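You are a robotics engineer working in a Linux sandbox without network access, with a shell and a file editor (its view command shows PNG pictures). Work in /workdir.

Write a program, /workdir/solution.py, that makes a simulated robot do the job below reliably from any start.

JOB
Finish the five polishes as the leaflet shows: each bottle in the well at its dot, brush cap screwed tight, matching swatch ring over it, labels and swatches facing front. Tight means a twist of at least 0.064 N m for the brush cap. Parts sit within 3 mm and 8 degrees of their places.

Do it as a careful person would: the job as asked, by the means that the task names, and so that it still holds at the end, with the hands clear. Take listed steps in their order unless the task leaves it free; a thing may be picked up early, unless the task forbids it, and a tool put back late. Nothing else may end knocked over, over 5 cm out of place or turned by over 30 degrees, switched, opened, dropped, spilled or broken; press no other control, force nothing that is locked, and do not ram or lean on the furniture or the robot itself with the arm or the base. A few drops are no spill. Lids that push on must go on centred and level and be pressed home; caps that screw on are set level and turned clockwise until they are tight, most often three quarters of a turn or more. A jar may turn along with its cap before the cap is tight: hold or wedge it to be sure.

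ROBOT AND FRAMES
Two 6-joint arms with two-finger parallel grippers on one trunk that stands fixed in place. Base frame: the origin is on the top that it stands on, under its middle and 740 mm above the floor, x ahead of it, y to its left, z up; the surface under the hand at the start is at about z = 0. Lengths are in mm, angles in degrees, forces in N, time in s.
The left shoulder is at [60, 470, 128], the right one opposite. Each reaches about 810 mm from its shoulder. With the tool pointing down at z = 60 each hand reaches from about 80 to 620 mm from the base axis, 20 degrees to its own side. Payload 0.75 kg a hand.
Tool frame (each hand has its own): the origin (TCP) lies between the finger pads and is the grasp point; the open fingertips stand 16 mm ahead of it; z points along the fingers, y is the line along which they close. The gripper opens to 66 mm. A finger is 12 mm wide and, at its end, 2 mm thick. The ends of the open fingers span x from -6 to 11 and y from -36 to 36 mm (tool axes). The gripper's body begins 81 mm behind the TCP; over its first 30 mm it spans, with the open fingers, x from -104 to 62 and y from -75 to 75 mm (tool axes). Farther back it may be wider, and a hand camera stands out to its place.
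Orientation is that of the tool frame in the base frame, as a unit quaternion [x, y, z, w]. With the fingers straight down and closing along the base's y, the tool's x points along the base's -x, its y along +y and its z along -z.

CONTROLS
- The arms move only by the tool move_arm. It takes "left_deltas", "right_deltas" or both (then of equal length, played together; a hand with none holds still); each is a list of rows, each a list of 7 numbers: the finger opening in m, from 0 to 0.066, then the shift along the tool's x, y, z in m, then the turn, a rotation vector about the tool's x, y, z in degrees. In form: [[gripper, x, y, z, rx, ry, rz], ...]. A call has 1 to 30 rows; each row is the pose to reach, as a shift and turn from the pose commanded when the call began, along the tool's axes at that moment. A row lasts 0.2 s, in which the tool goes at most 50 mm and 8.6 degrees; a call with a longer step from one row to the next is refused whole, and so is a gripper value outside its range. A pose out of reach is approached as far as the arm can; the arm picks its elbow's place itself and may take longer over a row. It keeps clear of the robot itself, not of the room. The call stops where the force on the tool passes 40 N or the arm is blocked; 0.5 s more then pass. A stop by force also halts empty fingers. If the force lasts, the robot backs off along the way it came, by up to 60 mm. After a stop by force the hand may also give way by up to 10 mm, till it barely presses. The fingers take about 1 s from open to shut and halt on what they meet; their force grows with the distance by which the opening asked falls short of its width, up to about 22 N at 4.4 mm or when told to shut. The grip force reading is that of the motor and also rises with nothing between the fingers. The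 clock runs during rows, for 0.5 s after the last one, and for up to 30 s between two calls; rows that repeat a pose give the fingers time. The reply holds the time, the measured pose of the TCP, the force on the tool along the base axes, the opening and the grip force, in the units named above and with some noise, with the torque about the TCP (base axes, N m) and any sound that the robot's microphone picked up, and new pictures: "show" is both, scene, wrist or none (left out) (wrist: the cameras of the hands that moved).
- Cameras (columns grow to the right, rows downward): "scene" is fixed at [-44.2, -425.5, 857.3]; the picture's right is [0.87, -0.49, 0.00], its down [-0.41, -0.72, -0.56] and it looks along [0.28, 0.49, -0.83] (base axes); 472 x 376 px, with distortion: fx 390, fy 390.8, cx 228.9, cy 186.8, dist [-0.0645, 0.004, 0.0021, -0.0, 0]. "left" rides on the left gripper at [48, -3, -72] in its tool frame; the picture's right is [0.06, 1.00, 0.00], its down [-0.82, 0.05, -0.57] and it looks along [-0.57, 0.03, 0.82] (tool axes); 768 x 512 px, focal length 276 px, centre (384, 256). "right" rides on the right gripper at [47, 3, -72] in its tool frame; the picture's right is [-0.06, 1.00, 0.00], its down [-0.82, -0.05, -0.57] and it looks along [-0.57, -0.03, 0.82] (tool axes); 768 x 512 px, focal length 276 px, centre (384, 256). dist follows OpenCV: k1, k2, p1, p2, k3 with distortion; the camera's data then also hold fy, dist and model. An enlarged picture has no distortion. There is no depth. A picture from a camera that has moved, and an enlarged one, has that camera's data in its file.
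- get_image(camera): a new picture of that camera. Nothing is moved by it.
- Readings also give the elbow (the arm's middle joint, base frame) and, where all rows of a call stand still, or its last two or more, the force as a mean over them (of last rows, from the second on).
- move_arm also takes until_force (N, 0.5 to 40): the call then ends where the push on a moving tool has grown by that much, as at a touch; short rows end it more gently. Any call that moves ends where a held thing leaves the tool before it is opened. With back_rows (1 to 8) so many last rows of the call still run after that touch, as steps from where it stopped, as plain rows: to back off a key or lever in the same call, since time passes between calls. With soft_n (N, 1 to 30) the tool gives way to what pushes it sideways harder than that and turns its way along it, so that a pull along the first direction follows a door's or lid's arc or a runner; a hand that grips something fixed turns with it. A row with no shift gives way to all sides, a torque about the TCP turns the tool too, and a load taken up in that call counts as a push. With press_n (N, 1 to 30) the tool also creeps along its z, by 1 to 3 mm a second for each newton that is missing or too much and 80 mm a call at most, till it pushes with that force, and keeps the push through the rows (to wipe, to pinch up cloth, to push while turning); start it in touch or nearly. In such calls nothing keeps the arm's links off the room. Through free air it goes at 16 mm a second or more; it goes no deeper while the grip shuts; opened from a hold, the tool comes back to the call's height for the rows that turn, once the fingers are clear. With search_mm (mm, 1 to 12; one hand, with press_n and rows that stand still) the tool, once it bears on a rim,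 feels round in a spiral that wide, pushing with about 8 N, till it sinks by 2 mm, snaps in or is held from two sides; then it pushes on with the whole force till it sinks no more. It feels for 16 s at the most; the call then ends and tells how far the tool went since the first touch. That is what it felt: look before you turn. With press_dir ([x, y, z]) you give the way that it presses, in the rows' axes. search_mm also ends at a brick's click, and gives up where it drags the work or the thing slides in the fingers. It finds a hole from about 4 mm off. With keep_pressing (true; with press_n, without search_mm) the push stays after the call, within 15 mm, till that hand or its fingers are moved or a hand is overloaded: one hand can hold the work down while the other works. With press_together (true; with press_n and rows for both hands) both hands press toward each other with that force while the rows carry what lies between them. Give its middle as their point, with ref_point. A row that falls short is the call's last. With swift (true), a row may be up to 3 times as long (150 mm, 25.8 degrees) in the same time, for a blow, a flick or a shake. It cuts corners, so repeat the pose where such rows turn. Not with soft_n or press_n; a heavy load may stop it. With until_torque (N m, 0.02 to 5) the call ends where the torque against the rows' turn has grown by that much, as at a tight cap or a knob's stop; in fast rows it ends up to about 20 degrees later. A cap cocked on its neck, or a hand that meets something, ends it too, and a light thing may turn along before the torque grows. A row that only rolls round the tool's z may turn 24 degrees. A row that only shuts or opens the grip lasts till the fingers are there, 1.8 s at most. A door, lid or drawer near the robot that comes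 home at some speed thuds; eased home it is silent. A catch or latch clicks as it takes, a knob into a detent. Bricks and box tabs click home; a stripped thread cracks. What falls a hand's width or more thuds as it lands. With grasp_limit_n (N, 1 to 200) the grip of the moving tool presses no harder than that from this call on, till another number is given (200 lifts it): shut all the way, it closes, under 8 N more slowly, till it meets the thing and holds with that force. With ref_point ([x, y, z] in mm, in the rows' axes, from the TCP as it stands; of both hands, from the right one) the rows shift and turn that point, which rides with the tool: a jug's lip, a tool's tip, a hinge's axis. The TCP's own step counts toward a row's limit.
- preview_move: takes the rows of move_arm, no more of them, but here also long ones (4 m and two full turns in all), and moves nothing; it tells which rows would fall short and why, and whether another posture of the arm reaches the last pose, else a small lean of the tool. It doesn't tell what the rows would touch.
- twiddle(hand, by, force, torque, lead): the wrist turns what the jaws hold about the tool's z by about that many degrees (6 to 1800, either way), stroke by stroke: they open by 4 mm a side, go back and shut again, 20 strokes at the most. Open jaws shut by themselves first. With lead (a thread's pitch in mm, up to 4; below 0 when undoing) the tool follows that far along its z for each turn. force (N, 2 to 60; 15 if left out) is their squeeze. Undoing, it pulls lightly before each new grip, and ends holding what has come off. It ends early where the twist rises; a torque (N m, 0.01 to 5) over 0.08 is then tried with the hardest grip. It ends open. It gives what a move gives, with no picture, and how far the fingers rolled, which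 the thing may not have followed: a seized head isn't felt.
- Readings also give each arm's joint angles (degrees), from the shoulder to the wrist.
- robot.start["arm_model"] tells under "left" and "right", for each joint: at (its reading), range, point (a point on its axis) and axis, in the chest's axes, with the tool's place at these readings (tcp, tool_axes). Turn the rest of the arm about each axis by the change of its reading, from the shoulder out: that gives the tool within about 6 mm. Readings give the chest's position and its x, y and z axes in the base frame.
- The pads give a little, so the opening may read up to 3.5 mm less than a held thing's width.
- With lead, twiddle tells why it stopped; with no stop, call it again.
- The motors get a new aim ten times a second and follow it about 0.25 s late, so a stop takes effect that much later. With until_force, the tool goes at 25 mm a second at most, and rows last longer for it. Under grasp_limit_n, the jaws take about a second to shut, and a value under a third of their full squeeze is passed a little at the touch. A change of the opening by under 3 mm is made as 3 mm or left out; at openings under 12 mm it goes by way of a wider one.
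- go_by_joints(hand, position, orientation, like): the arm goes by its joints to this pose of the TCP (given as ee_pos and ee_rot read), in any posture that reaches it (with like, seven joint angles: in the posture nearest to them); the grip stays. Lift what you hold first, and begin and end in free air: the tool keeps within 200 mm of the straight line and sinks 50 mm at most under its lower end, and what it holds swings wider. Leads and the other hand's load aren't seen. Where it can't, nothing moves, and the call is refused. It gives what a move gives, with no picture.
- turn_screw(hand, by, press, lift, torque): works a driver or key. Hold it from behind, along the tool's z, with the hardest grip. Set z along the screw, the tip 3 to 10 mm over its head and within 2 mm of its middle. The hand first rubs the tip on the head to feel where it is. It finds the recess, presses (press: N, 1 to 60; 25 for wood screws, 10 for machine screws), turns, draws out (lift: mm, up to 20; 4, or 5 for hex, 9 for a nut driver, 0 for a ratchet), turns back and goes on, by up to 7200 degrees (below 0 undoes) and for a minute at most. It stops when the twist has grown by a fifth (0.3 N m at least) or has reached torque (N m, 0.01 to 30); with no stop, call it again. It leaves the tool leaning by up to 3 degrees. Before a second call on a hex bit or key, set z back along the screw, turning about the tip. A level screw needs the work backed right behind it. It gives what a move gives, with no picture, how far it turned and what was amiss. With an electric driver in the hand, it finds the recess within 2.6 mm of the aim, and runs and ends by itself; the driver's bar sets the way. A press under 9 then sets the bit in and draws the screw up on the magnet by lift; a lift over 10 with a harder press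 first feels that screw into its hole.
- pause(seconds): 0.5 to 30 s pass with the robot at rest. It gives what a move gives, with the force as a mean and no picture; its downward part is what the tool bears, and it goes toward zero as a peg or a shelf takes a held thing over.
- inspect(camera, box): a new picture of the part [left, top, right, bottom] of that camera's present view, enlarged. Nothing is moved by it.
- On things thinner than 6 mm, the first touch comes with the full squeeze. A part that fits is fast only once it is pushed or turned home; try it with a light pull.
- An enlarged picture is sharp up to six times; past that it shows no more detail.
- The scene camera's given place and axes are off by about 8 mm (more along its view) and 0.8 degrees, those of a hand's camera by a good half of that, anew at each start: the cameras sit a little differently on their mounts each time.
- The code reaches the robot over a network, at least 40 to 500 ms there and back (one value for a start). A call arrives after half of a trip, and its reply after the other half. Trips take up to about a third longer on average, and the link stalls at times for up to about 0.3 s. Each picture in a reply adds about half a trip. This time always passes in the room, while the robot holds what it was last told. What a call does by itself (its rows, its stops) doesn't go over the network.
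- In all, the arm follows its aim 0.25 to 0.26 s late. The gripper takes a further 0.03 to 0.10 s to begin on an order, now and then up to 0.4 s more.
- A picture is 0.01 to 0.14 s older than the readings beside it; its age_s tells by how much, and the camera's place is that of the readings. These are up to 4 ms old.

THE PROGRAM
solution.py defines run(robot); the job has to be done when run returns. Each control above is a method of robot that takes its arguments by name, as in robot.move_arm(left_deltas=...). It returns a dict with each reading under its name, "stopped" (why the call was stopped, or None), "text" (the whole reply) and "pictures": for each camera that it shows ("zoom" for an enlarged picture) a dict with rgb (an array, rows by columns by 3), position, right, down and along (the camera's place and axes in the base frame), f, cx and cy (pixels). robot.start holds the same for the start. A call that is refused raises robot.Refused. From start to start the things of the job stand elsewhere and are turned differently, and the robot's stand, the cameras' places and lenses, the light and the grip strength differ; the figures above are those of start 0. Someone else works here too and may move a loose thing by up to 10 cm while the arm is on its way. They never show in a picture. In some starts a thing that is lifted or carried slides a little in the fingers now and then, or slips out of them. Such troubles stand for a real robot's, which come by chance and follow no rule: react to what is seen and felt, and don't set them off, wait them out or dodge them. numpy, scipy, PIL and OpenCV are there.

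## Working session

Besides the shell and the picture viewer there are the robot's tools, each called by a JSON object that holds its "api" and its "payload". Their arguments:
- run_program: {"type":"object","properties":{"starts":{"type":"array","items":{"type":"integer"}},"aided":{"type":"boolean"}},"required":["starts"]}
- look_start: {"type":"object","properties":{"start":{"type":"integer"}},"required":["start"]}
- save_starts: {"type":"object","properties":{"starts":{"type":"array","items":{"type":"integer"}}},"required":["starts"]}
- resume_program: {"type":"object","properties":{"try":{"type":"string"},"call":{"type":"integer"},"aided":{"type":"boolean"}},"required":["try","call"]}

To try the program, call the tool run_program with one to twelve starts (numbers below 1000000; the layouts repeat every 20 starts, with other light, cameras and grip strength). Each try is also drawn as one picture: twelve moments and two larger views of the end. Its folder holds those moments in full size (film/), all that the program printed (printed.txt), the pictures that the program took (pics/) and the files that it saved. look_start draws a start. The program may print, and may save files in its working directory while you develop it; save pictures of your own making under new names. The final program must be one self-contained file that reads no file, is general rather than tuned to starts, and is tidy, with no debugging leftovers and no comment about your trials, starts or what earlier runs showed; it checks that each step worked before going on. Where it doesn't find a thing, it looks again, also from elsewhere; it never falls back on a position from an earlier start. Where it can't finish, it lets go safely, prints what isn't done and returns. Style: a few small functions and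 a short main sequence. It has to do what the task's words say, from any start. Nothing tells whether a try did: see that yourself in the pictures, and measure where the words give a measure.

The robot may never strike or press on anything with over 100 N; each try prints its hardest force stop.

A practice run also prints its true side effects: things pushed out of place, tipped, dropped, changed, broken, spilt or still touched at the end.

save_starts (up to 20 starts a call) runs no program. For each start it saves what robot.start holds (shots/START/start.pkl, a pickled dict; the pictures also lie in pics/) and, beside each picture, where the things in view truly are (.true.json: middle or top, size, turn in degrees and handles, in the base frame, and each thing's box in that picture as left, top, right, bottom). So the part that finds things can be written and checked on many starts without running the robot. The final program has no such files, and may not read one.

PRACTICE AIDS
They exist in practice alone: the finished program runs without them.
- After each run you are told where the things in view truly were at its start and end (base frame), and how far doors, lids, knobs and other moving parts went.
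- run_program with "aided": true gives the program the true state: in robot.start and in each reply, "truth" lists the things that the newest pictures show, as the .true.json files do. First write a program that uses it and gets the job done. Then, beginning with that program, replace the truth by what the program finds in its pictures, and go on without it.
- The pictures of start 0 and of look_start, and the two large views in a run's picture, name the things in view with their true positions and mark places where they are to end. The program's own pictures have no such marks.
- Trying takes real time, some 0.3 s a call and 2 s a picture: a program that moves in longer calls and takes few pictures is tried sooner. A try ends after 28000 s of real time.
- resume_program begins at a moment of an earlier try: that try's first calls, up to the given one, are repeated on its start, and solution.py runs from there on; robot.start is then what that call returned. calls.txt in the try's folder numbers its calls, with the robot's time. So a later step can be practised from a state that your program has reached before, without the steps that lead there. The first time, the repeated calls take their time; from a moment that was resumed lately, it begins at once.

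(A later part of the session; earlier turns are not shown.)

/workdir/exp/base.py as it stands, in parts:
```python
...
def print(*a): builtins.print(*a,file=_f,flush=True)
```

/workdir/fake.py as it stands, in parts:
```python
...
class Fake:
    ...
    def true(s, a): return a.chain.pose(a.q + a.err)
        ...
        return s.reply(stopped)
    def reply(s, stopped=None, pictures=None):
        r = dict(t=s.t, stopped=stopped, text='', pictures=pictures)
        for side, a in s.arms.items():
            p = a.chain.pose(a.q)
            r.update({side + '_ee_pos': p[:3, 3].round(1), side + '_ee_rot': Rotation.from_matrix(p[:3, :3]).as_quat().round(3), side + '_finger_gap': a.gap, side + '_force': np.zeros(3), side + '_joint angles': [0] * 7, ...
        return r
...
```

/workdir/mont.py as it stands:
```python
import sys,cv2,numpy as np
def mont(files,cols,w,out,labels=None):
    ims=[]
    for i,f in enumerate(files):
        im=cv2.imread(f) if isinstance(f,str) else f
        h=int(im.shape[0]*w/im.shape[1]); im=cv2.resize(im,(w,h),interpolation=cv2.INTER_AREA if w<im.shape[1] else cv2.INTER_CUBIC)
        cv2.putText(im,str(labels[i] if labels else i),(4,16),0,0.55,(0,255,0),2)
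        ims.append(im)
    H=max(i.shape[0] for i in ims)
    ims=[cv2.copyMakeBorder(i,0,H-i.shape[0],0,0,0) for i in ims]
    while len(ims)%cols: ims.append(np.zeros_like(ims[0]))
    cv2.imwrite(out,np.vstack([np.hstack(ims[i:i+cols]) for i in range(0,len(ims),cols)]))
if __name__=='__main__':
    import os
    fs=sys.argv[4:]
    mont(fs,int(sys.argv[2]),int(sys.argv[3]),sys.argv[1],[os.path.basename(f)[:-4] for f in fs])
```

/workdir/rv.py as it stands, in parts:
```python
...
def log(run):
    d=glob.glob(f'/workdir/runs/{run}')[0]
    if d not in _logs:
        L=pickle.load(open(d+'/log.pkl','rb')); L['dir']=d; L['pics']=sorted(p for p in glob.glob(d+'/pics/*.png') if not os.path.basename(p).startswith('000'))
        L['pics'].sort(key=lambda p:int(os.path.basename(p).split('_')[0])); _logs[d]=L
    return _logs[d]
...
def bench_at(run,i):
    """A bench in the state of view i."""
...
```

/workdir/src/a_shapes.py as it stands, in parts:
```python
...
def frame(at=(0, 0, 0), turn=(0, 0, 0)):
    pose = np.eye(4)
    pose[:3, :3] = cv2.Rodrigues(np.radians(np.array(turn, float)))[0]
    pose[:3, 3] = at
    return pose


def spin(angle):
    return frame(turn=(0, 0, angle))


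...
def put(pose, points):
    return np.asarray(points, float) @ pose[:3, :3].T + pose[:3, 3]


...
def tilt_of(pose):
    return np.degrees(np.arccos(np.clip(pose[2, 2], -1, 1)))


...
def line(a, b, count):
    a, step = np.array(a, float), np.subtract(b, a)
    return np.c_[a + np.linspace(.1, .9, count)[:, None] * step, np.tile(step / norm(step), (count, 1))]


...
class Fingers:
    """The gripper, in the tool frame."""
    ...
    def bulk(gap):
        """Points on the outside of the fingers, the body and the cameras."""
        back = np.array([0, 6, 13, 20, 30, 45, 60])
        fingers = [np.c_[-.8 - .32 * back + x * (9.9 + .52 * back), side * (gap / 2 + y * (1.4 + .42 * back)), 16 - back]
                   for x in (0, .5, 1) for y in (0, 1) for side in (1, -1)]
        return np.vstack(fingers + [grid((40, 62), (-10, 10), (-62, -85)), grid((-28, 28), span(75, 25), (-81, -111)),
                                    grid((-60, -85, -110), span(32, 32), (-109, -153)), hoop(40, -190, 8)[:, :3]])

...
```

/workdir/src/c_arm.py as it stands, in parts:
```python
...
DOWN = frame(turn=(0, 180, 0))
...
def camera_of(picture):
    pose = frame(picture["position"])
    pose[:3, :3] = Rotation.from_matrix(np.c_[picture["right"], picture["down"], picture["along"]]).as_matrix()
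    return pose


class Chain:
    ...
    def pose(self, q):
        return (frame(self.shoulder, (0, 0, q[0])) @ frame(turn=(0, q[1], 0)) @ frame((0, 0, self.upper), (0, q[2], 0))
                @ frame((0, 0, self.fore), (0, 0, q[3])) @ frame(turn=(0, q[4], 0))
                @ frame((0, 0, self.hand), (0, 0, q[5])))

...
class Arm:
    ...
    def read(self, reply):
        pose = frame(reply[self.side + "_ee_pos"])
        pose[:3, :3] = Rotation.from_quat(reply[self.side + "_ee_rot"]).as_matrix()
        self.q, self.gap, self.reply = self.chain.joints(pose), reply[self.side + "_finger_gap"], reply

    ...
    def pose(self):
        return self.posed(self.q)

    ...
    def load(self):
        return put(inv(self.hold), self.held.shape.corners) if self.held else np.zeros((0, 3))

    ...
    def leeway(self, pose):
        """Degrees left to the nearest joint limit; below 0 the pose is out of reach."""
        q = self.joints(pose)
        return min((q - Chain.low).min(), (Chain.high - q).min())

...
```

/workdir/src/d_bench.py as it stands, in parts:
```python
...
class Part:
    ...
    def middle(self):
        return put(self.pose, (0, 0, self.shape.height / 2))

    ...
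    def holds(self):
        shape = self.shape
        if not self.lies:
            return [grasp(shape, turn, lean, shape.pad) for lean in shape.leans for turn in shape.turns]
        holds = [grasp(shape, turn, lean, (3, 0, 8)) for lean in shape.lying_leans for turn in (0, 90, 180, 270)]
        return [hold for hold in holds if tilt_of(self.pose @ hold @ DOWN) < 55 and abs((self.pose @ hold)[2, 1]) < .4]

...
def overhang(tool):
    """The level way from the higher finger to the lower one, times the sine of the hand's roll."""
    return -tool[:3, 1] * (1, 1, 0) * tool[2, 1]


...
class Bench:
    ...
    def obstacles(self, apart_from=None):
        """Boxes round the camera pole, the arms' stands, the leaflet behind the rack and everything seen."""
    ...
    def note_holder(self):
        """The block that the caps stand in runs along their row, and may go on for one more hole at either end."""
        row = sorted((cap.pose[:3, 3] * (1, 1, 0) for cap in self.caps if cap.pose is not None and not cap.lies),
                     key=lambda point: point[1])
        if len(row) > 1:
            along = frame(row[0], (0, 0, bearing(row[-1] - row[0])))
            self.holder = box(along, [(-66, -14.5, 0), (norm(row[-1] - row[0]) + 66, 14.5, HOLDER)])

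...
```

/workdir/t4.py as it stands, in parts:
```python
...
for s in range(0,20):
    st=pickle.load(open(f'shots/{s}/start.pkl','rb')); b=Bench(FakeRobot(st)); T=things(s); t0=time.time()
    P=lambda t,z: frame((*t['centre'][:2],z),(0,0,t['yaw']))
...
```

```bash
cd /workdir && cat src/b_vision.py; cat t_ly.py; cat rv.py
```

```text
# ---------------------------------------------------------------- vision

# Hue, its tolerance, and least saturation.
PAINTS = {"red": (359, 7, .6), "yellow": (49, 10, .5), "teal": (178, 20, .35), "purple": (274, 20, .35),
          "pink": (333, 19, .25), "gold": (33, 15, .42)}
STANDING, LOOSE, FALLEN = (3, 3, 3, .5, .5, 4), (3, 3, 3, 3, 3, 4), (8, 8, 8, 8, 8, 8)


class View:
    """A picture with the pose of its camera. It keeps track of which of its pixels have a clear sight."""

    def __init__(self, picture, camera, zoom=1):
        self.rgb, self.zoom = picture["rgb"], zoom
        self.image = cv2.GaussianBlur(self.rgb.astype("f4"), (0, 0), .7)
        self.camera, self.focal = camera, picture["f"]
        self.centre = np.array([picture["cx"], picture["cy"]], float)
        self.hsv = cv2.cvtColor(self.image / 255, cv2.COLOR_RGB2HSV)
        self.clear = np.zeros(self.image.shape[:2], "f4")
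        self.clear[3:-3, 3:-3] = 1
        coarse = cv2.GaussianBlur(self.rgb.astype("f4"), (0, 0), .7 * zoom)
        dx, dy = (cv2.Sobel(coarse, -1, *order) * zoom / 8 for order in ((1, 0), (0, 1)))
        slopes = np.dstack([(dx * dx - dy * dy).sum(2), 2 * (dx * dy).sum(2)])
        self.grain = cv2.GaussianBlur(slopes / ((dx * dx + dy * dy).sum(2)[..., None] + 20), (0, 0), zoom)

    def pixels(self, points):
        seen = (points - self.camera[:3, 3]) @ self.camera[:3, :3]
        return seen[..., :2] / np.maximum(seen[..., 2:], 1) * self.focal + self.centre

    def at_height(self, pixels, z):
        rays = (pixels - self.centre) / self.focal @ self.camera[:3, :2].T + self.camera[:3, 2]
        return self.camera[:3, 3] + rays * (z - self.camera[2, 3]) / np.minimum(rays[..., 2:], -1e-3)

    def scale(self, point):
        """Pixels per mm at that point."""
        return self.focal / max((point - self.camera[:3, 3]) @ self.camera[:3, 2], 1)

    def eye(self, pose):
        return put(inv(pose), self.camera[:3, 3])

    def without(self, solids):
        """The view less what these convex bodies cover."""
        view = copy.copy(self)
        view.clear = self.clear.copy()
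        for corners in solids:
            hull = cv2.convexHull(np.clip(self.pixels(corners), -9000, 9000).astype("i4"))
            cv2.fillConvexPoly(view.clear, hull, 0)
            cv2.polylines(view.clear, [hull], True, 0, int(2 + 3 * self.zoom))
        return view

    def height_over(self, base, point):
        """How high a point lies that is right above the base point. Errors in the depth of either drop out."""
        eye = self.camera[:3, 3]
        ray = point - eye
        return eye[2] + ray[2] * ((base - eye)[:2] @ ray[:2]) / (ray[:2] @ ray[:2]) - base[2]

    def paint(self, colour, leeway=0):
        hue, saturation, value = cv2.split(self.hsv)
        if colour == "white":
            return ((saturation < .3) & (value > .35)).astype("f4")
        aim, tolerance, least = PAINTS[colour]
        near = abs((hue - aim + 180) % 360 - 180) < tolerance + leeway
        return (near & (saturation > least) & (value > .08)).astype("f4")

    def trace(self, pose, edges):
        """Where the edges fall in the picture, and their normals there."""
        spots = self.pixels(put(pose, edges[:, :3]))
        along = self.pixels(put(pose, edges[:, :3] + .1 * edges[:, 3:])) - spots
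        return spots, along[:, ::-1] * (1, -1) / (norm(along, axis=1)[:, None] + 1e-9)


def sample(image, spots):
    spots = np.clip(spots, -9, 9999).astype("f4")
    found = cv2.remap(image, spots.reshape(-1, *spots.shape[-2:]), None, cv2.INTER_LINEAR)
    return found.reshape(spots.shape[:-1] + image.shape[2:])


def visible_edges(view, shape, pose, floor):
    edges = shape.edges(view.eye(pose))
    return edges[put(pose, edges[:, :3])[:, 2] > floor]


def match(view, shape, poses, shifts, paint=None, floor=-np.inf, least=.6):
    """Of all these poses, each shifted in all these ways, the one whose edges and colour suit the picture best."""
    best, best_pose = -1, poses[0]
    for pose in poses:
        edges = visible_edges(view, shape, pose, floor)
        x, y = view.trace(pose, edges)[1].T
        spots = view.pixels(put(pose, edges[:, :3]) + shifts[:, None])
        clear = sample(view.clear, spots)
        scores = ((sample(view.grain, spots) * np.c_[x * x - y * y, 2 * x * y]).sum(2) * clear).sum(1)
        scores /= np.maximum(clear.sum(1), min(least * len(edges), 45))
        if paint is not None:
            scores += .3 * sample(paint, view.pixels(put(pose, shape.painted) + shifts[:, None])).mean(1)
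        if scores.max() > best:
            best, best_pose = scores.max(), frame(shifts[scores.argmax()]) @ pose
    return best_pose


def nearest_edges(view, spots, normals, reach):
    """How far along each normal the picture has an edge, and whether it has one."""
    steps = span(reach + 1, .5)
    colours = sample(view.image, spots[:, None] + steps[:, None] * normals[:, None])
    slope = norm(colours[:, 2:] - colours[:, :-2], axis=2)
    before, here, after = slope[:, :-2], slope[:, 1:-1], slope[:, 2:]
    peaks = np.where((here >= before) & (here > after) & (here > 4), np.sqrt(here), 0)
    pick = np.arange(len(spots)), (peaks * np.exp(-(steps[2:-2] / reach) ** 2)).argmax(1)
    fine = (after - before)[pick] / np.maximum(2 * (2 * here - before - after)[pick], 1e-6)
    return steps[2:-2][pick[1]] + .5 * np.clip(fine, -.5, .5), peaks[pick] > 0


def refine(view, shape, pose, slack, floor=-np.inf, start=4, least=.6, axes=None):
    """Fits the pose to edges up to start pixels away, within the slack (shift and turn in its own or the given axes).

    Gives the pose and the share of its edges that the picture bears out; less if under the least share is in sight.
    """
    first, turned = pose, np.kron(np.eye(2), np.eye(3) if axes is None else axes[:3, :3].T @ pose[:3, :3])
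    stiffness = turned.T / np.square(slack) @ turned
    for reach in np.geomspace(start * view.zoom, 1.25 + .25 * view.zoom, int(start + view.zoom)):
        edges = visible_edges(view, shape, pose, floor)
        spots, normals = view.trace(pose, edges)
        clear = sample(view.clear, spots) > .5
        misses, found = nearest_edges(view, spots, normals, reach)
        into_camera = inv(view.camera) @ pose
        seen = put(into_camera, edges[:, :3])
        pull = np.c_[normals, -(normals * (spots - view.centre)).sum(1) / view.focal] * view.focal
        pull = pull / np.maximum(seen[:, 2:], 1) @ into_camera[:3, :3]
        slopes = np.c_[pull, np.radians(np.cross(edges[:, :3], pull))]
        step, gone = np.zeros(6), offset(first, pose)
        for _ in range(4):
            weighted = slopes.T * (clear * found / (1 + (2 * (misses - slopes @ step) / reach) ** 2) ** 2)
            step = np.linalg.solve(weighted @ slopes + stiffness, weighted @ misses - stiffness @ gone)
        pose = pose @ frame(step[:3], step[3:])
    borne_out = clear & found & (abs(misses - slopes @ step) < .55 + .25 * view.zoom)
    return pose, borne_out.sum() / max(clear.sum(), least * len(edges), 1)


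def patches(view, paint, z, apart):
    """The middles of the patches of a paint on the table, as points at height z; the broadest come first."""
    ground = view.at_height(np.dstack(np.indices(paint.shape)[::-1]), z)
    near = norm((ground - view.camera[:3, 3])[..., :2], axis=2) < 1.6 * (view.camera[2, 3] - z)
    paint = paint * view.clear * near * (ground[..., 0] < 540) * (abs(ground[..., 1]) < 590)
    depth, points = cv2.GaussianBlur(cv2.distanceTransform(paint.astype("u1"), cv2.DIST_L2, 3), (0, 0), 1), []
    for _ in range(25):
        _, deepest, _, pixel = cv2.minMaxLoc(depth)
        point = ground[pixel[::-1]]
        if deepest < 1:
            break
        cv2.circle(depth, pixel, int(max(apart * view.scale(point), 1.5 * deepest + 3)), 0, -1)
        if deepest > view.scale(point):
            points.append(point)
    return points


def painted_share(view, shape, pose, paint):
    spots = view.pixels(put(pose, shape.painted))
    clear = sample(view.clear, spots)
    return (sample(paint, spots) * clear).sum() / max(clear.sum(), len(spots) / 4)


def face_swatch(view, pose, paint=None):
    """The ring's pose turned to suit its swatch, if that is in sight."""
    if sample(view.clear, view.trace(pose, Swatch.edges(view.eye(pose)))[0]).mean() < .35:
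        return pose
    pose = match(view, Swatch, [pose @ spin(angle) for angle in span(39, 1.5)], np.zeros((1, 3)), paint)
    return refine(view, Swatch, pose, (.01, .01, .5, .01, .01, 2), start=1.5)[0]


def track(view, shape, paint, poses, reach, slack=STANDING, floor=-np.inf, least=.6):
    """The part's pose within reach of one of these, and how well it fits (0 to 1). With no paint, edges alone count."""
    shape, slack = seen_as(shape, poses[0]), np.maximum(slack, LOOSE) if tilt_of(poses[0]) > 4 else slack
    step = max(2.5 * view.zoom / view.scale(poses[0][:3, 3]), reach / 14)
    pose = match(view, shape, poses, grid(span(reach, step), span(reach, step), [0]), paint, floor)
    pose, fit = refine(view, shape, pose, slack, floor, least=least)
    if shape is Ring:
        pose, fit = refine(view, shape, face_swatch(view, pose, paint), (*slack[:5], .5), floor, 2, least)
    if shape is LyingCap:
        pose = pose @ spin(-np.degrees(np.arctan2(pose[2, 0], pose[2, 1])))
    DBG.fit(view, shape, pose, fit, floor)  #DBG
    return pose, fit if paint is None else fit * min(1, painted_share(view, shape, pose, paint) / .6)


def spot(view, shape, colour, stances, slack, count):
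    """The pose and fit of the part that suits best, in one of these stances, one of so many patches of its colour."""
    paint, found = view.paint(colour), [(None, 0)]
    for stance in stances:
        middle = put(stance, seen_as(shape, stance).middle)
        yaw_sets = [shape.yaws] if tilt_of(stance) < 1 else np.arange(0, 360, 10).reshape(4, -1)
        for point in patches(view, paint, middle[2], .8 * shape.width)[:count]:
            for yaws in yaw_sets:
                poses = [frame(point, (0, 0, yaw)) @ frame(-middle) @ stance for yaw in yaws]
                found.append(track(view, shape, paint, poses, 8 if shape is Ring else 18, slack))
    return max(found, key=lambda hit: hit[1])


def spot_rack(view):
    """The rack's pose from its row of dots, and how well it fits. The view's camera may be well off."""
    blobs = [patches(view, view.paint(colour), Rack.half[2], 10)[:6] for colour in Rack.colours]
    rows = []
    for i, j in [(i, j) for i in range(5) for j in range(i + 1, 5)]:
        for a, b in [(a, b) for a in blobs[i] for b in blobs[j] if 46 < norm(b - a) / (j - i) < 70]:
            expected = [a + (b - a) * (k - i) / (j - i) for k in range(5)]
            row = {k: p for k in range(5) for p in blobs[k] if norm(p - expected[k]) < 7}
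            if len(row) >= 3 and not any(str(row) == str(other) for other in rows):
                rows.append(row)
    fits = [fit_dots(view, row) for row in sorted(rows, key=len, reverse=True)[:4]]
    return max(fits, key=lambda hit: hit[1], default=(None, 0))


def fit_dots(view, row):
    dots, points = Rack.dots[list(row)], np.array(list(row.values()))
    along = spin(bearing(points[-1] - points[0]))
    guess = frame((points - put(along, dots)).mean(0)) @ along
    slack = np.array([30, 30, 12, 3, 3, 10])
    step = least_squares(lambda s: np.r_[(view.pixels(put(guess @ frame(s[:3], s[3:]), dots))
                                          - view.pixels(points)).ravel(), s / slack], np.zeros(6)).x
    return refine(view, Rack, guess @ frame(step[:3], step[3:]), slack, start=6)


def spot_fingers(views, mount):
    """The open fingers' pose in the frame that the mount is given in. They are what stays dark in all views."""
    brightest = np.max([view.rgb for view in views], axis=0)
    lens = {"f": views[0].focal, "cx": views[0].centre[0], "cy": views[0].centre[1]}
    dark = np.where(brightest.max(2, keepdims=True) < .55 * np.median(brightest[:200].max(2)), 0, [200] * 3)
    shifts = grid(span(14, 1), span(12, 1), span(18, 1.5))
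    pose = match(View({"rgb": dark, **lens}, mount), Fingers, [np.eye(4)], shifts)
    return refine(View({"rgb": brightest, **lens}, mount), Fingers, pose, (5, 5, 5, .3, .3, .3))[0]


def rim_over_shoulder(view, cap, colour):
    """How high the cap's rim is over the bottle's shoulder: the way down the near side of the neck to the paint."""
    depths = np.arange(36, 3.5, -.25)
    points = put(frame(cap[:3, 3], (0, 0, bearing((view.camera - cap)[:3, 3]))), grid([6.1], (-1.5, 0, 1.5), -depths))
    painted = np.cumsum(sample(view.paint(colour), view.pixels(points)).reshape(3, -1).mean(0) - .5)
    return depths[(painted - np.minimum.accumulate(painted)).argmax()]


def label_share(view, pose):
    """How white the bottle's front is where the label belongs; 0 if the view doesn't show that face."""
    eye = view.eye(pose) - Bottle.label.mean(0)
    spots = view.pixels(put(pose, Bottle.label))
    if -eye[1] < .2 * norm(eye) or sample(view.clear, spots).mean() < .8:
        return 0
    return sample(view.paint("white"), spots).mean()
exec(open('/workdir/rv.py').read())
for s,i in ((123,87),(301,70),(307,137),(304,70),(303,87)):
    run='024_start%d'%s; b,arm=bench_at(run,i)
    first=next(k for k,v in enumerate(log(run)['views']) if sum(p is not None for p in v['parts'][5:10])>=5 or k==i)
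    b0,_=bench_at(run,first); b0.note_holder(); b.holder=b0.holder
    for c in b.caps:
        if c.pose is not None and c.lies and c.middle[1]>-550:
            boxes=b.obstacles(c); a=b.right
            print(s,'in holder frame',put(b.holder[0],c.middle),'axis',(b.holder[0]@c.pose)[:3,2])
            for h in c.holds():
                if tilt_of(c.pose@h@DOWN)<15:
                    out=''
                    for roll in (0,12,-12,23,-23,30,-30):
                        tool=c.tool(spin(roll)@h); tool=frame(4*overhang(tool))@tool
                        pts=put(tool,Fingers.bulk(c.opening))
                        rooms=(abs(pts@boxes[0][:,:3,:3].transpose(0,2,1)+boxes[0][:,None,:3,3])-boxes[1]).max(2).min(1)
                        out+=' %d: %.1f(%d) lw%.0f'%(roll,rooms.min(),rooms.argmin(),a.leeway(tool))
                    print(out)
"""Replay of logged views with the present sources."""
import pickle, glob, sys, time, os, re
for f in ('a_shapes','b_vision','c_arm','d_bench','e_job'): exec(open(f'/workdir/src/{f}.py').read())
np.set_printoptions(precision=2,suppress=True,linewidth=170)
from mont import mont
class _D:
    def __getattr__(s,n): return lambda *a,**k:None
DBG=_D()
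_logs={}
def log(run):
    d=glob.glob(f'/workdir/runs/{run}')[0]
    if d not in _logs:
        L=pickle.load(open(d+'/log.pkl','rb')); L['dir']=d; L['pics']=sorted(p for p in glob.glob(d+'/pics/*.png') if not os.path.basename(p).startswith('000'))
        L['pics'].sort(key=lambda p:int(os.path.basename(p).split('_')[0])); _logs[d]=L
    return _logs[d]
def view(run,i,fingers=True):
    L=log(run); v=L['views'][i]; rgb=cv2.imread(L['pics'][i])[...,::-1].copy()
    V=View({'rgb':rgb,**v['lens']},v['camera'],v['zoom'])
    if fingers: V=V.without(put(v['tool'],Fingers.shadow(v['gap'])*(1,s,1)) for s in (1,-1))
    return V,v
def draw(V,items,crop=None):
    im=(V.rgb*(.7+.3*V.clear[...,None]))[...,::-1].astype('u1').copy(); k=1
    if crop is not None:
        c=V.pixels(crop[0]); k=512/(2*crop[1]*V.scale(crop[0])); im=cv2.warpAffine(im,np.array([[k,0,256-k*c[0]],[0,k,256-k*c[1]]]),(512,512),flags=cv2.INTER_CUBIC)
    for n,(shape,pose) in enumerate(items):
        uv=V.trace(pose,shape.edges(V.eye(pose)))[0]
        if crop is not None: uv=(uv-c)*k+256
        for u in uv[(abs(uv)<2000).all(1)]: cv2.circle(im,tuple(int(a*8) for a in u),9,[(0,255,0),(255,160,0),(255,0,255)][n%3],-1,cv2.LINE_AA,3)
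    return im
def lines(run): return open(log(run)['dir']+'/log.txt').read().split('\n')
RUNS19=[f'019_start{s}' for s in (121,123,124,125,130,132,136,139)]
def bench_at(run,i):
    """A bench in the state of view i."""
    import pickle as pk
    L=log(run); v=L['views'][i]
    class R: start=pk.load(open('/workdir/shots/%d/start.pkl'%(int(run.split('start')[1])%20),'rb')); Refused=Exception
    b=Bench(R); b.rack=v['rack']
    for p,pose in zip(b.parts,v['parts']): p.pose=None if pose is None else pose.copy(); p.front_known=True
    arm=b.left if v['side']=='left' else b.right
    arm.q=arm.joints(v['tool']); arm.gap=v['gap']; arm.hold=v['hold']; arm.held=None if v['held'] is None else b.parts[v['held']]
    return b,arm
```

```bash
cd /workdir && cat > t_ly.py <<'EOF'
exec(open('/workdir/rv.py').read())
import sys
for s,i in ((308,83),(314,81),(322,110),(321,None),(312,None),(317,None)):
    run='025_start%d'%s
    first=next(k for k,v in enumerate(log(run)['views']) if sum(p is not None for p in v['parts'][5:10])>=5 )
    b,arm=bench_at(run,i or first)
    b0,_=bench_at(run,first); b0.note_holder(); b.holder=b0.holder
    for c in b.caps:
        if c.pose is not None and c.lies and c.middle[1]>-550:
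            boxes=b.obstacles(c); a=b.right
            print(s,'mid',c.middle,'in holder frame',put(b.holder[0],c.middle),'axis',(b.holder[0]@c.pose)[:3,2],'holder half',b.holder[1], 'rack', b.rack[:2,3])
            for h in c.holds():
                if tilt_of(c.pose@h@DOWN)<15:
                    out=''
                    for roll in (0,12,-12,23,-23,30,-30):
                        tool=c.tool(spin(roll)@h); tool=frame(4*overhang(tool))@tool
                        pts=put(tool,Fingers.bulk(c.opening))
                        rooms=(abs(pts@boxes[0][:,:3,:3].transpose(0,2,1)+boxes[0][:,None,:3,3])-boxes[1]).max(2).min(1)
                        out+=' %d: %.1f(%d) lw%.0f'%(roll,rooms.min(),rooms.argmin(),a.leeway(tool))
                    print(out)
EOF
python3 t_ly.py; grep -nE "stray|PLAN gold|scoop|swept|STOPP|TROUB|=====" runs/025_start322/log.txt | sed -n '6,40p' | cut -c1-220
```

```text
308 mid [ 371.14 -177.02   14.29] in holder frame [110.52 -28.19  -4.71] axis [-0.94 -0.21 -0.26] holder half [135.29  14.5   19.  ] rack [298.49  36.65]
 0: -14.6(4) lw36 12: -11.9(1) lw19 -12: -35.5(4) lw41 23: -14.5(1) lw5 -23: -56.0(4) lw34 30: -14.1(1) lw-3 -30: -69.4(4) lw29
 0: -20.3(4) lw36 12: -12.1(1) lw20 -12: -33.2(4) lw41 23: -14.0(1) lw5 -23: -53.7(4) lw34 30: -14.4(1) lw-2 -30: -67.1(4) lw28
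 0: -16.6(4) lw39 12: -13.3(1) lw25 -12: -38.4(4) lw35 23: -13.6(1) lw8 -23: -56.1(4) lw28 30: -11.8(1) lw-5 -30: -68.5(4) lw21
314 mid [ 391.13 -334.32   14.25] in holder frame [ 34.33 -24.06  -4.75] axis [-1.   -0.08  0.  ] holder half [158.97  14.5   19.  ] rack [376.34 -60.64]
 0: -11.8(1) lw38 12: -13.3(1) lw24 -12: -8.4(1) lw49 23: -14.4(1) lw12 -23: -14.3(4) lw42 30: -13.8(1) lw6 -30: -15.1(4) lw33
 0: -11.8(1) lw38 12: -13.1(1) lw24 -12: -8.6(1) lw48 23: -14.3(1) lw12 -23: -14.2(4) lw41 30: -13.8(1) lw7 -30: -23.3(4) lw33
322 mid [ 409.16 -409.48   13.51] in holder frame [-43.33 -25.07  -5.49] axis [-0.97  0.15 -0.2 ] holder half [158.43  14.5   19.  ] rack [344.93 -70.46]
 0: -13.6(1) lw34 12: -13.9(1) lw19 -12: -8.0(1) lw50 23: -13.3(1) lw3 -23: -3.8(1) lw43 30: -13.2(1) lw-7 -30: -1.4(1) lw35
 0: -13.2(1) lw34 12: -14.3(1) lw19 -12: -7.5(1) lw50 23: -13.3(1) lw3 -23: -3.6(1) lw43 30: -13.0(1) lw-7 -30: -4.3(4) lw35
 0: -10.6(1) lw44 12: -13.3(1) lw29 -12: -6.1(1) lw46 23: -13.6(1) lw10 -23: -2.5(4) lw38 30: -14.1(1) lw-6 -30: -2.7(4) lw31
321 mid [ 282.14 -293.73   11.67] in holder frame [-36.81  25.46  -7.33] axis [ 0.98 -0.13  0.14] holder half [158.04  14.5   19.  ] rack [305.37  48.36]
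 0: -12.5(1) lw24 12: -14.4(1) lw31 -12: -6.7(1) lw16 23: -13.4(1) lw38 -23: -2.2(1) lw12 30: -13.1(1) lw42 -30: -3.5(28) lw10
 0: -12.2(1) lw23 12: -14.3(1) lw30 -12: -6.4(1) lw15 23: -13.2(1) lw37 -23: -2.0(1) lw-11 30: -12.9(1) lw41 -30: -3.7(28) lw8
312 mid [ 367.18 -234.18    3.94] in holder frame [ 89.91  23.78 -15.06] axis [ 0.81 -0.02 -0.59] holder half [111.12  14.5   19.  ] rack [345.76 -28.23]
 0: -13.7(1) lw46 12: -14.2(1) lw41 -12: -10.8(1) lw39 23: -15.2(4) lw36 -23: -7.7(1) lw31 30: -27.9(4) lw33 -30: -5.9(1) lw27
312 mid [ 365.65 -230.62   13.4 ] in holder frame [93.45 25.36 -5.6 ] axis [ 0.99 -0.11  0.09] holder half [111.12  14.5   19.  ] rack [345.76 -28.23]
 0: -11.9(1) lw36 12: -14.2(1) lw47 -12: -6.6(1) lw25 23: -13.3(1) lw41 -23: -2.5(1) lw18 30: -25.9(4) lw37 -30: -1.0(22) lw17
 0: -12.1(1) lw35 12: -14.4(1) lw47 -12: -6.5(1) lw23 23: -13.1(1) lw42 -23: -2.3(1) lw-0 30: -25.2(4) lw37 -30: -1.0(22) lw-4
317 mid [ 420.46 -421.05   14.45] in holder frame [-61.98 -24.12  -4.55] axis [-1.    0.06  0.01] holder half [158.93  14.5   19.  ] rack [357.7  -25.85]
 0: -11.6(1) lw38 12: -13.4(1) lw23 -12: -7.9(1) lw48 23: -14.1(1) lw10 -23: -3.9(1) lw40 30: -14.0(1) lw2 -30: -2.2(1) lw32
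 0: -11.6(1) lw38 12: -13.5(1) lw23 -12: -7.8(1) lw47 23: -14.0(1) lw10 -23: -3.8(1) lw40 30: -14.0(1) lw3 -30: -2.2(1) lw31
143: 346 c185 v44 stray gold cap 4 0 False
146: 350 c188 v46 stray gold cap 4 0 False
151: 355 c193 v49 stray gold cap 4 0.58 (array([ 412., -390.,   28.]), 87, -90)
152: 355 c194 v50 stray gold cap 4 0.53 (array([ 419., -397.,   10.]), 65, -101)
153: 355 c195 v51 stray gold cap 4 0.42 (array([366., -25.,  31.]), 91, 178)
154: 367 c198 v53 stray gold cap 2.50 0.78 (array([ 412., -393.,   17.]), 101, -99)
165: 367 c198 v53 ===== seat_cap red
166: 367 c198 v53 PLAN gold cap 24 6.95 right lean 15.00 [ 37.61  18.24 104.49 -15.37  50.04  62.36]
192: 415 c229 v59 ===== seat_cap yellow
193: 415 c229 v59 PLAN gold cap 24 9.26 right lean 15.00 [ 30.93  14.1  110.16 -14.49  46.88  55.26]
277: 528 c329 v76 TROUBLE the cap does not slip over the neck
278: 532 c331 v76 ===== seat_cap yellow
305: 567 c362 v82 ===== seat_cap teal
306: 567 c362 v82 PLAN gold cap 24 6.12 right lean 15.00 [ 23.14  23.49  96.74  -8.53  72.73 146.32]
390: 685 c466 v99 TROUBLE the cap does not slip over the neck
391: 689 c468 v99 ===== seat_cap teal
413: 722 c494 v104 ===== seat_cap purple
414: 722 c494 v104 PLAN gold cap 24 6.42 right lean 15.00 [  7.53  20.76 100.68  -8.7   71.27 145.95]
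440: 772 c528 v110 ===== seat_cap pink
441: 772 c528 v110 PLAN gold cap 24 56.26 right lean 90.00 [  3.24  22.21 107.72  15.87  49.25  91.66]
444: 787 c537 v111 STOPPED right stopped in row 11 (right hand): the force on the tool passed its limit at 41 N (the readings are from after the stop); the commanded pose is now the measured one
445: 787 c537 v111 TROUBLE stopped in row 11 (right hand): the force on the tool passed its limit at 41 N (the readings are from after the stop); the commanded pose is now the measured one
446: 792 c540 v111 ===== seat_cap pink
447: 792 c540 v111 PLAN gold cap 40 68.34 right lean 115.00 [ 17.45  27.36 100.59 -13.09  61.06 128.87]
450: 810 c545 v112 STOPPED right stopped in row 6 (right hand): the force on the tool passed its limit at 46 N (the readings are from after the stop); the commanded pose is now the measured one
451: 810 c545 v112 TROUBLE stopped in row 6 (right hand): the force on the tool passed its limit at 46 N (the readings are from after the stop); the commanded pose is now the measured one
452: 816 c548 v112 ===== seat_cap pink
453: 816 c548 v112 TROUBLE neither hand can take the gold cap
454: 831 c551 v112 ===== seat_cap pink
455: 831 c551 v112 TROUBLE neither hand can take the gold cap
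456: 842 c553 v112 ===== seat_cap pink
457: 842 c553 v112 TROUBLE neither hand can take the gold cap
458: 861 c560 v112 ===== seat_cap pink
459: 861 c560 v112 TROUBLE neither hand can take the gold cap
460: 872 c562 v112 ===== seat_cap pink
```

```bash
cd /workdir && sed -n '440,452p' runs/025_start322/log.txt | cut -c1-200; grep -A14 -E "PLAN gold cap (40|24) [0-9.]+ right lean (55|65|90|115)" runs/025_start317/log.txt | head -30| cut -c1-200; python3 mont.py m.jpg 3 500 runs/025_start322/v111.jpg runs/025_start322/v112.jpg runs/025_start322/v053.jpg shots/2/pics/000_scene.png shots/8/pics/000_scene.png shots/14/pics/000_scene.png
```

```text
 772 c528 v110 ===== seat_cap pink
 772 c528 v110 PLAN gold cap 24 56.26 right lean 90.00 [  3.24  22.21 107.72  15.87  49.25  91.66]
 776 c530 v111 see gold cap 0.70 [-2.77 -2.5   2.11 -0.54 -5.17  1.01]
 784 c536 v111 settle 4 [-3.28 -0.26 -6.12]
 787 c537 v111 STOPPED right stopped in row 11 (right hand): the force on the tool passed its limit at 41 N (the readings are from after the stop); the commanded pose is now the measured one
 787 c537 v111 TROUBLE stopped in row 11 (right hand): the force on the tool passed its limit at 41 N (the readings are from after the stop); the commanded pose is now the measured one
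 792 c540 v111 ===== seat_cap pink
 792 c540 v111 PLAN gold cap 40 68.34 right lean 115.00 [ 17.45  27.36 100.59 -13.09  61.06 128.87]
 805 c542 v112 see gold cap 0.49 [-7.52  0.58  0.02 -3.81 -0.37  0.06]
 808 c544 v112 settle 1 [1.33 0.56 1.56]
 810 c545 v112 STOPPED right stopped in row 6 (right hand): the force on the tool passed its limit at 46 N (the readings are from after the stop); the commanded pose is now the measured one
 810 c545 v112 TROUBLE stopped in row 6 (right hand): the force on the tool passed its limit at 46 N (the readings are from after the stop); the commanded pose is now the measured one
 816 c548 v112 ===== seat_cap pink
 740 c536 v117 PLAN gold cap 24 57.69 right lean 90.00 [  7.75  24.23 103.64   0.92  52.58 103.12]
 745 c538 v118 see gold cap 0.61 [-3.76 -1.37  0.78  2.14  1.42 -0.02]
 749 c540 v118 settle 1 [-1.12 -0.12  0.46]
 750 c541 v118 scoop -22.99 [ 0.12  2.35 -6.64 -0.83  0.11 -0.4 ] [11.7, -0.1, 17.4]
 752 c543 v119 swept [-0.18  1.93 -2.16 -0.42  0.36 -0.04] [11.9, 1.1, 0.3]
 754 c545 v120 gap 16.80 [  0.88   7.8   -2.07 -23.62   0.08   0.1 ]
 756 c546 v120 END 21.85 [ 361.94 -141.73   56.68] 0.00 [ 74.34  56.28  82.37 -77.02 100.93 137.78]
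 761 c548 v121 in hand gold cap 0.34 0.70 [-0.3  -1.39 -1.63 -2.03  0.4  -0.01]
 761 c548 v121 see pink bottle 0.00 [-2.37  4.5   0.42 -1.02  0.17 -0.58]
 766 c550 v122 TROUBLE the rack is not as it was
 769 c552 v122 ===== seat_cap pink
 769 c552 v122 END 18.45 [ 362.41 -142.53   56.3 ] 0.00 [ 74.3   55.14  82.47 -75.68  99.75 137.4 ]
 773 c554 v123 in hand gold cap 0.65 0.76 [ 0.03  1.31 -1.16  0.04  0.03 -0.02]
 773 c554 v123 see pink bottle 0.00 [-0.25  2.85  0.45 -2.2   1.01 -0.96]
 778 c556 v124 TROUBLE the rack is not as it was
```

View /workdir/m.jpg

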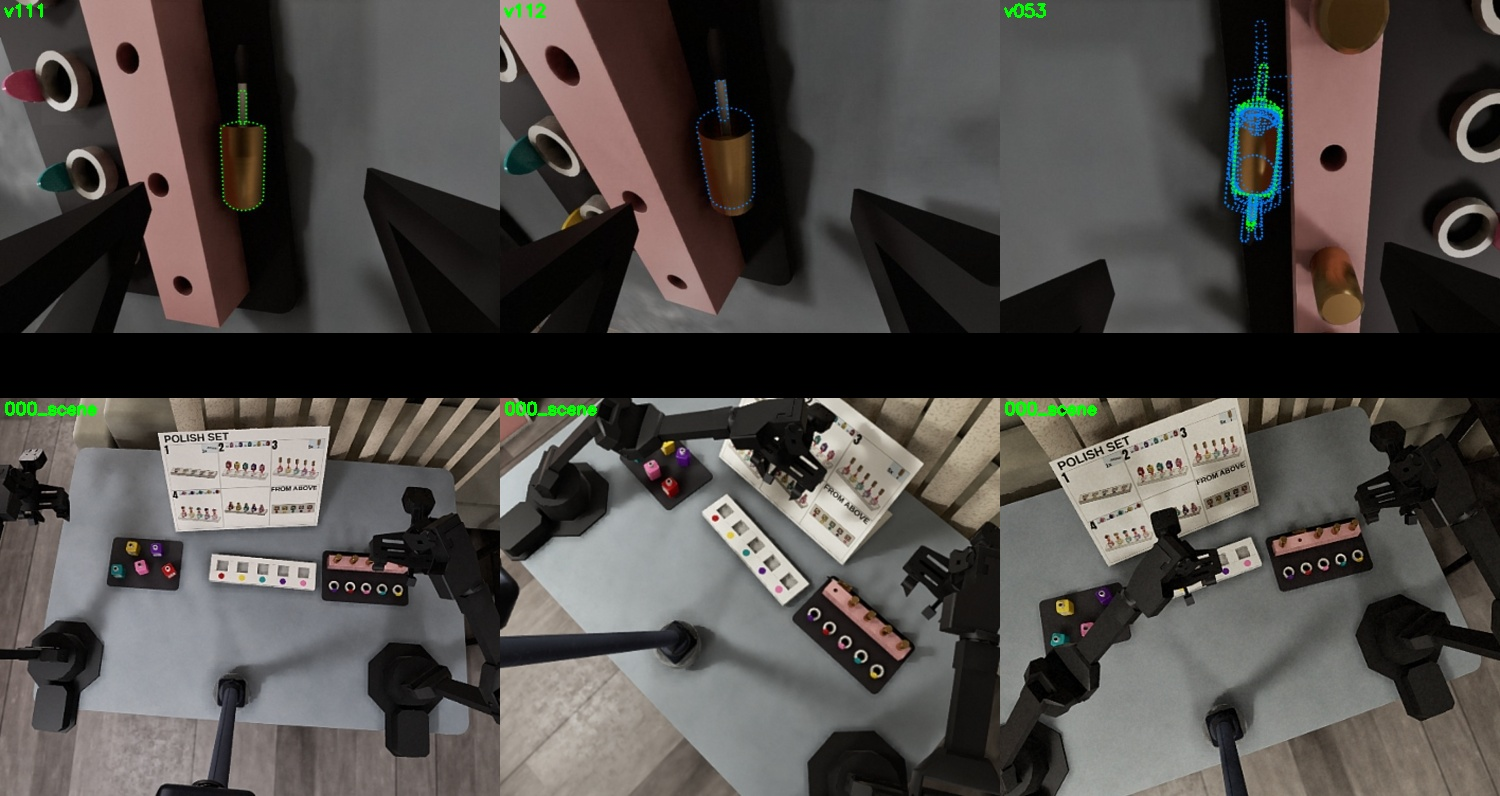

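```bash
cd /workdir && cat > t1.py <<'EOF'
exec(open('/workdir/rv.py').read())
import json
run='025_start322'; L=log(run)
b,arm=bench_at(run,111)
v=L['views'][111]
print('tool at view',v['tool'][:3,3], 'chain', arm.chain.pose(v['q'])[:3,3])
T=v['tool']@inv(arm.chain.pose(v['q']))
for m in L['moves']:
    if 775<m['t']<812:
        p=arm.chain.pose(m['q']); g=arm.chain.pose(m['goal'])
        print(round(m['t']),m['n'],'goal',put(T,g[:3,3]),'got',put(T,p[:3,3]),'F',m['F'],'dq',m['goal']-m['q'])
print(L['views'][112]['parts'][9][:3], [p is not None and p[:3,3].round() for p in L['views'][112]['parts'][5:10]])
for s in (1,2,3,4,7,8,12,14,17):
    t=json.load(open(f'shots/{s}/pics/000_scene.true.json'))
    if s==2: print(json.dumps(t)[:1500])
EOF
python3 t1.py
```

```text
tool at view [ 434.85 -414.69   64.93] chain [ 434.84 -410.61   67.96]
776 14 goal [ 431.76 -414.75   65.26] got [ 434.82 -414.67   65.5 ] F [2.1, 0.0, 4.0] dq [-0.03 -0.57  0.98  0.05 -0.49 -0.2 ]
780 5 goal [ 404.55 -413.62   41.38] got [ 407.87 -413.41   48.15] F [10.8, -0.5, 3.3] dq [-0.12  0.8   0.46  0.36 -0.16 -0.9 ]
781 1 goal [ 404.55 -413.62   41.38] got [ 407.97 -413.32   47.85] F [4.7, 0.1, 15.0] dq [ 0.06  0.97  0.08 -0.2   0.43 -0.23]
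782 1 goal [ 404.55 -413.62   41.38] got [ 407.67 -413.22   47.65] F [2.4, 0.2, 17.6] dq [ 0.05  0.91  0.13 -0.2   0.27 -0.16]
783 1 goal [ 404.55 -413.62   41.38] got [ 407.67 -413.32   47.65] F [-3.5, -1.4, 19.7] dq [ 0.07  0.91  0.13 -0.21  0.27 -0.14]
784 1 goal [ 404.55 -413.62   41.38] got [ 407.77 -413.22   47.55] F [-3.1, -0.8, 22.9] dq [ 0.13  0.75  0.32 -0.32 -0.01 -0.05]
787 11 goal [ 404.9  -414.39   16.07] got [ 415.96 -413.09   36.8 ] F [-3.7, 0.3, 0.1] dq [ 0.14  2.35  1.43 -0.25 -0.76 -0.67]
788 1 goal [ 249.35 -527.25  207.61] got [ 249.15 -527.15  207.51] F [0.9, 0.2, -0.2] dq [-0.01  0.04 -0.05 -0.    0.01 -0.01]
792 10 goal [ 415.45 -411.25  116.04] got [ 412.71 -412.    110.68] F [1.9, -0.1, -6.4] dq [ 0.01 -0.76 -0.06  0.23 -0.66  0.17]
805 10 goal [ 427.61 -408.73   62.9 ] got [ 420.16 -408.84   49.56] F [1.6, -0.5, 4.7] dq [-0.15 -1.59 -0.98 -0.21 -0.06  0.27]
808 4 goal [ 397.05 -405.07   40.13] got [ 395.77 -405.65   38.59] F [10.6, 2.7, 1.0] dq [ 0.28  0.   -0.29 -0.47  0.25  0.72]
810 7 goal [ 397.31 -405.84   18.07] got [ 395.39 -405.61   35.79] F [-1.7, 0.1, 2.9] dq [-0.22  2.29  0.58 -0.09 -2.82  2.24]
811 1 goal [ 249.15 -527.15  207.51] got [ 249.15 -527.15  207.51] F [1.3, -0.5, -0.6] dq [ 0. -0.  0.  0.  0.  0.]
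[[   0.97   -0.05   -0.24  408.71]
 [  -0.24   -0.18   -0.95 -394.14]
 [  -0.      0.98   -0.19   13.99]] [array([353., -13.,  52.]), array([351., -70.,  52.]), array([354.,  46.,  52.]), array([ 350., -129.,   52.]), array([ 409., -394.,   14.])]
{"time_s": 0.0, "things": [{"name": "house color rack", "centre": [340.0, -64.0, 11.0], "size": [300.0, 77.0, 21.0], "yaw": -91.0, "tilt": 0, "foot_top_z": [0.0, 21.0], "box": [197, 147, 299, 182]}, {"name": "house polish bottle", "centre": [312.0, 348.0, 30.0], "size": [30.0, 30.0, 47.0], "yaw": -84.0, "tilt": 0, "foot_top_z": [6.0, 53.0], "box": [105, 157, 119, 170]}, {"name": "house polish bottle", "centre": [328.0, 281.0, 30.0], "size": [30.0, 30.0, 47.0], "yaw": 111.0, "tilt": 0, "foot_top_z": [6.0, 53.0], "box": [127, 153, 141, 167]}, {"name": "house polish bottle", "centre": [322.0, 201.0, 30.0], "size": [30.0, 30.0, 47.0], "yaw": -53.0, "tilt": 0, "foot_top_z": [6.0, 53.0], "box": [152, 156, 167, 171]}, {"name": "house polish bottle", "centre": [383.0, 314.0, 30.0], "size": [30.0, 30.0, 47.0], "yaw": -95.0, "tilt": 0, "foot_top_z": [6.0, 53.0], "box": [119, 136, 133, 149]}, {"name": "house polish bottle", "centre": [382.0, 243.0, 30.0], "size": [30.0, 30.0, 47.0], "yaw": -81.0, "tilt": 0, "foot_top_z": [6.0, 53.0], "box": [142, 137, 155, 150]}, {"name": "swatch ring", "centre": [311.0, -268.0, 19.0], "size": [27.0, 31.0, 26.0], "yaw": -90.0, "tilt": 0, "foot_top_z": [6.0, 32.0], "box": [311, 173, 320, 183]}, {"name": "swatch ring", "centre": [311.0, -314.0, 19.0], "size": [27.0, 31.0, 26.0], "yaw": -90.0, "tilt": 0, "foot_top_z": [6.0, 32.0], "box": [325, 174, 335, 184]}, {"name": "swatch ring", "centre": [311.0, -360.0, 19.0], "size": [27.0, 31.0, 26.0], "yaw": -90.0
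```

```bash
cd /workdir && cat > t2.py <<'EOF'
exec(open('/workdir/rv.py').read())
import json
ims=[]
for s in range(20):
    st=pickle.load(open(f'shots/{s}/start.pkl','rb')); p=st['pictures']['scene']
    t=json.load(open(f'shots/{s}/pics/000_scene.true.json'))['things']
    rack=[x for x in t if 'rack' in x['name']]
    cam=camera_of(p); K=np.array([[p['f'],0,p['cx']],[0,p.get('fy',p['f']),p['cy']],[0,0,1]])
    X,Y=np.meshgrid(np.arange(620,240,-2.),np.arange(420,-520,-2.),indexing='ij')
    P=np.dstack([X,Y,0*X]).reshape(-1,3); Q=put(inv(cam),P)
    uv=cv2.projectPoints(Q,np.zeros(3),np.zeros(3),K,np.array(p.get('dist',np.zeros(5)),float))[0].reshape(*X.shape,2).astype('f4')
    im=cv2.remap(p['rgb'][...,::-1].copy(),uv,None,cv2.INTER_LINEAR)
    for y in range(400,-501,-100): cv2.line(im,((420-y)//2,0),((420-y)//2,8),(0,0,255),2 if y==0 else 1)
    for x in range(600,240,-100): cv2.line(im,(0,(620-x)//2),(8,(620-x)//2),(0,0,255),1)
    for x in t:
        if 'cap' in x['name'] and x['tilt']>45: cv2.circle(im,(int((420-x['centre'][1])/2),int((620-x['centre'][0])/2)),5,(0,255,0),1)
    cv2.putText(im,f"{s} {rack[0]['centre'][:2] if rack else ''}",(12,185),0,.45,(0,255,255),1)
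    ims.append(im)
cv2.imwrite('m.jpg',np.vstack([np.hstack(ims[i:i+4]) for i in range(0,20,4)]))
EOF
python3 t2.py
```

```text
(no output)
```

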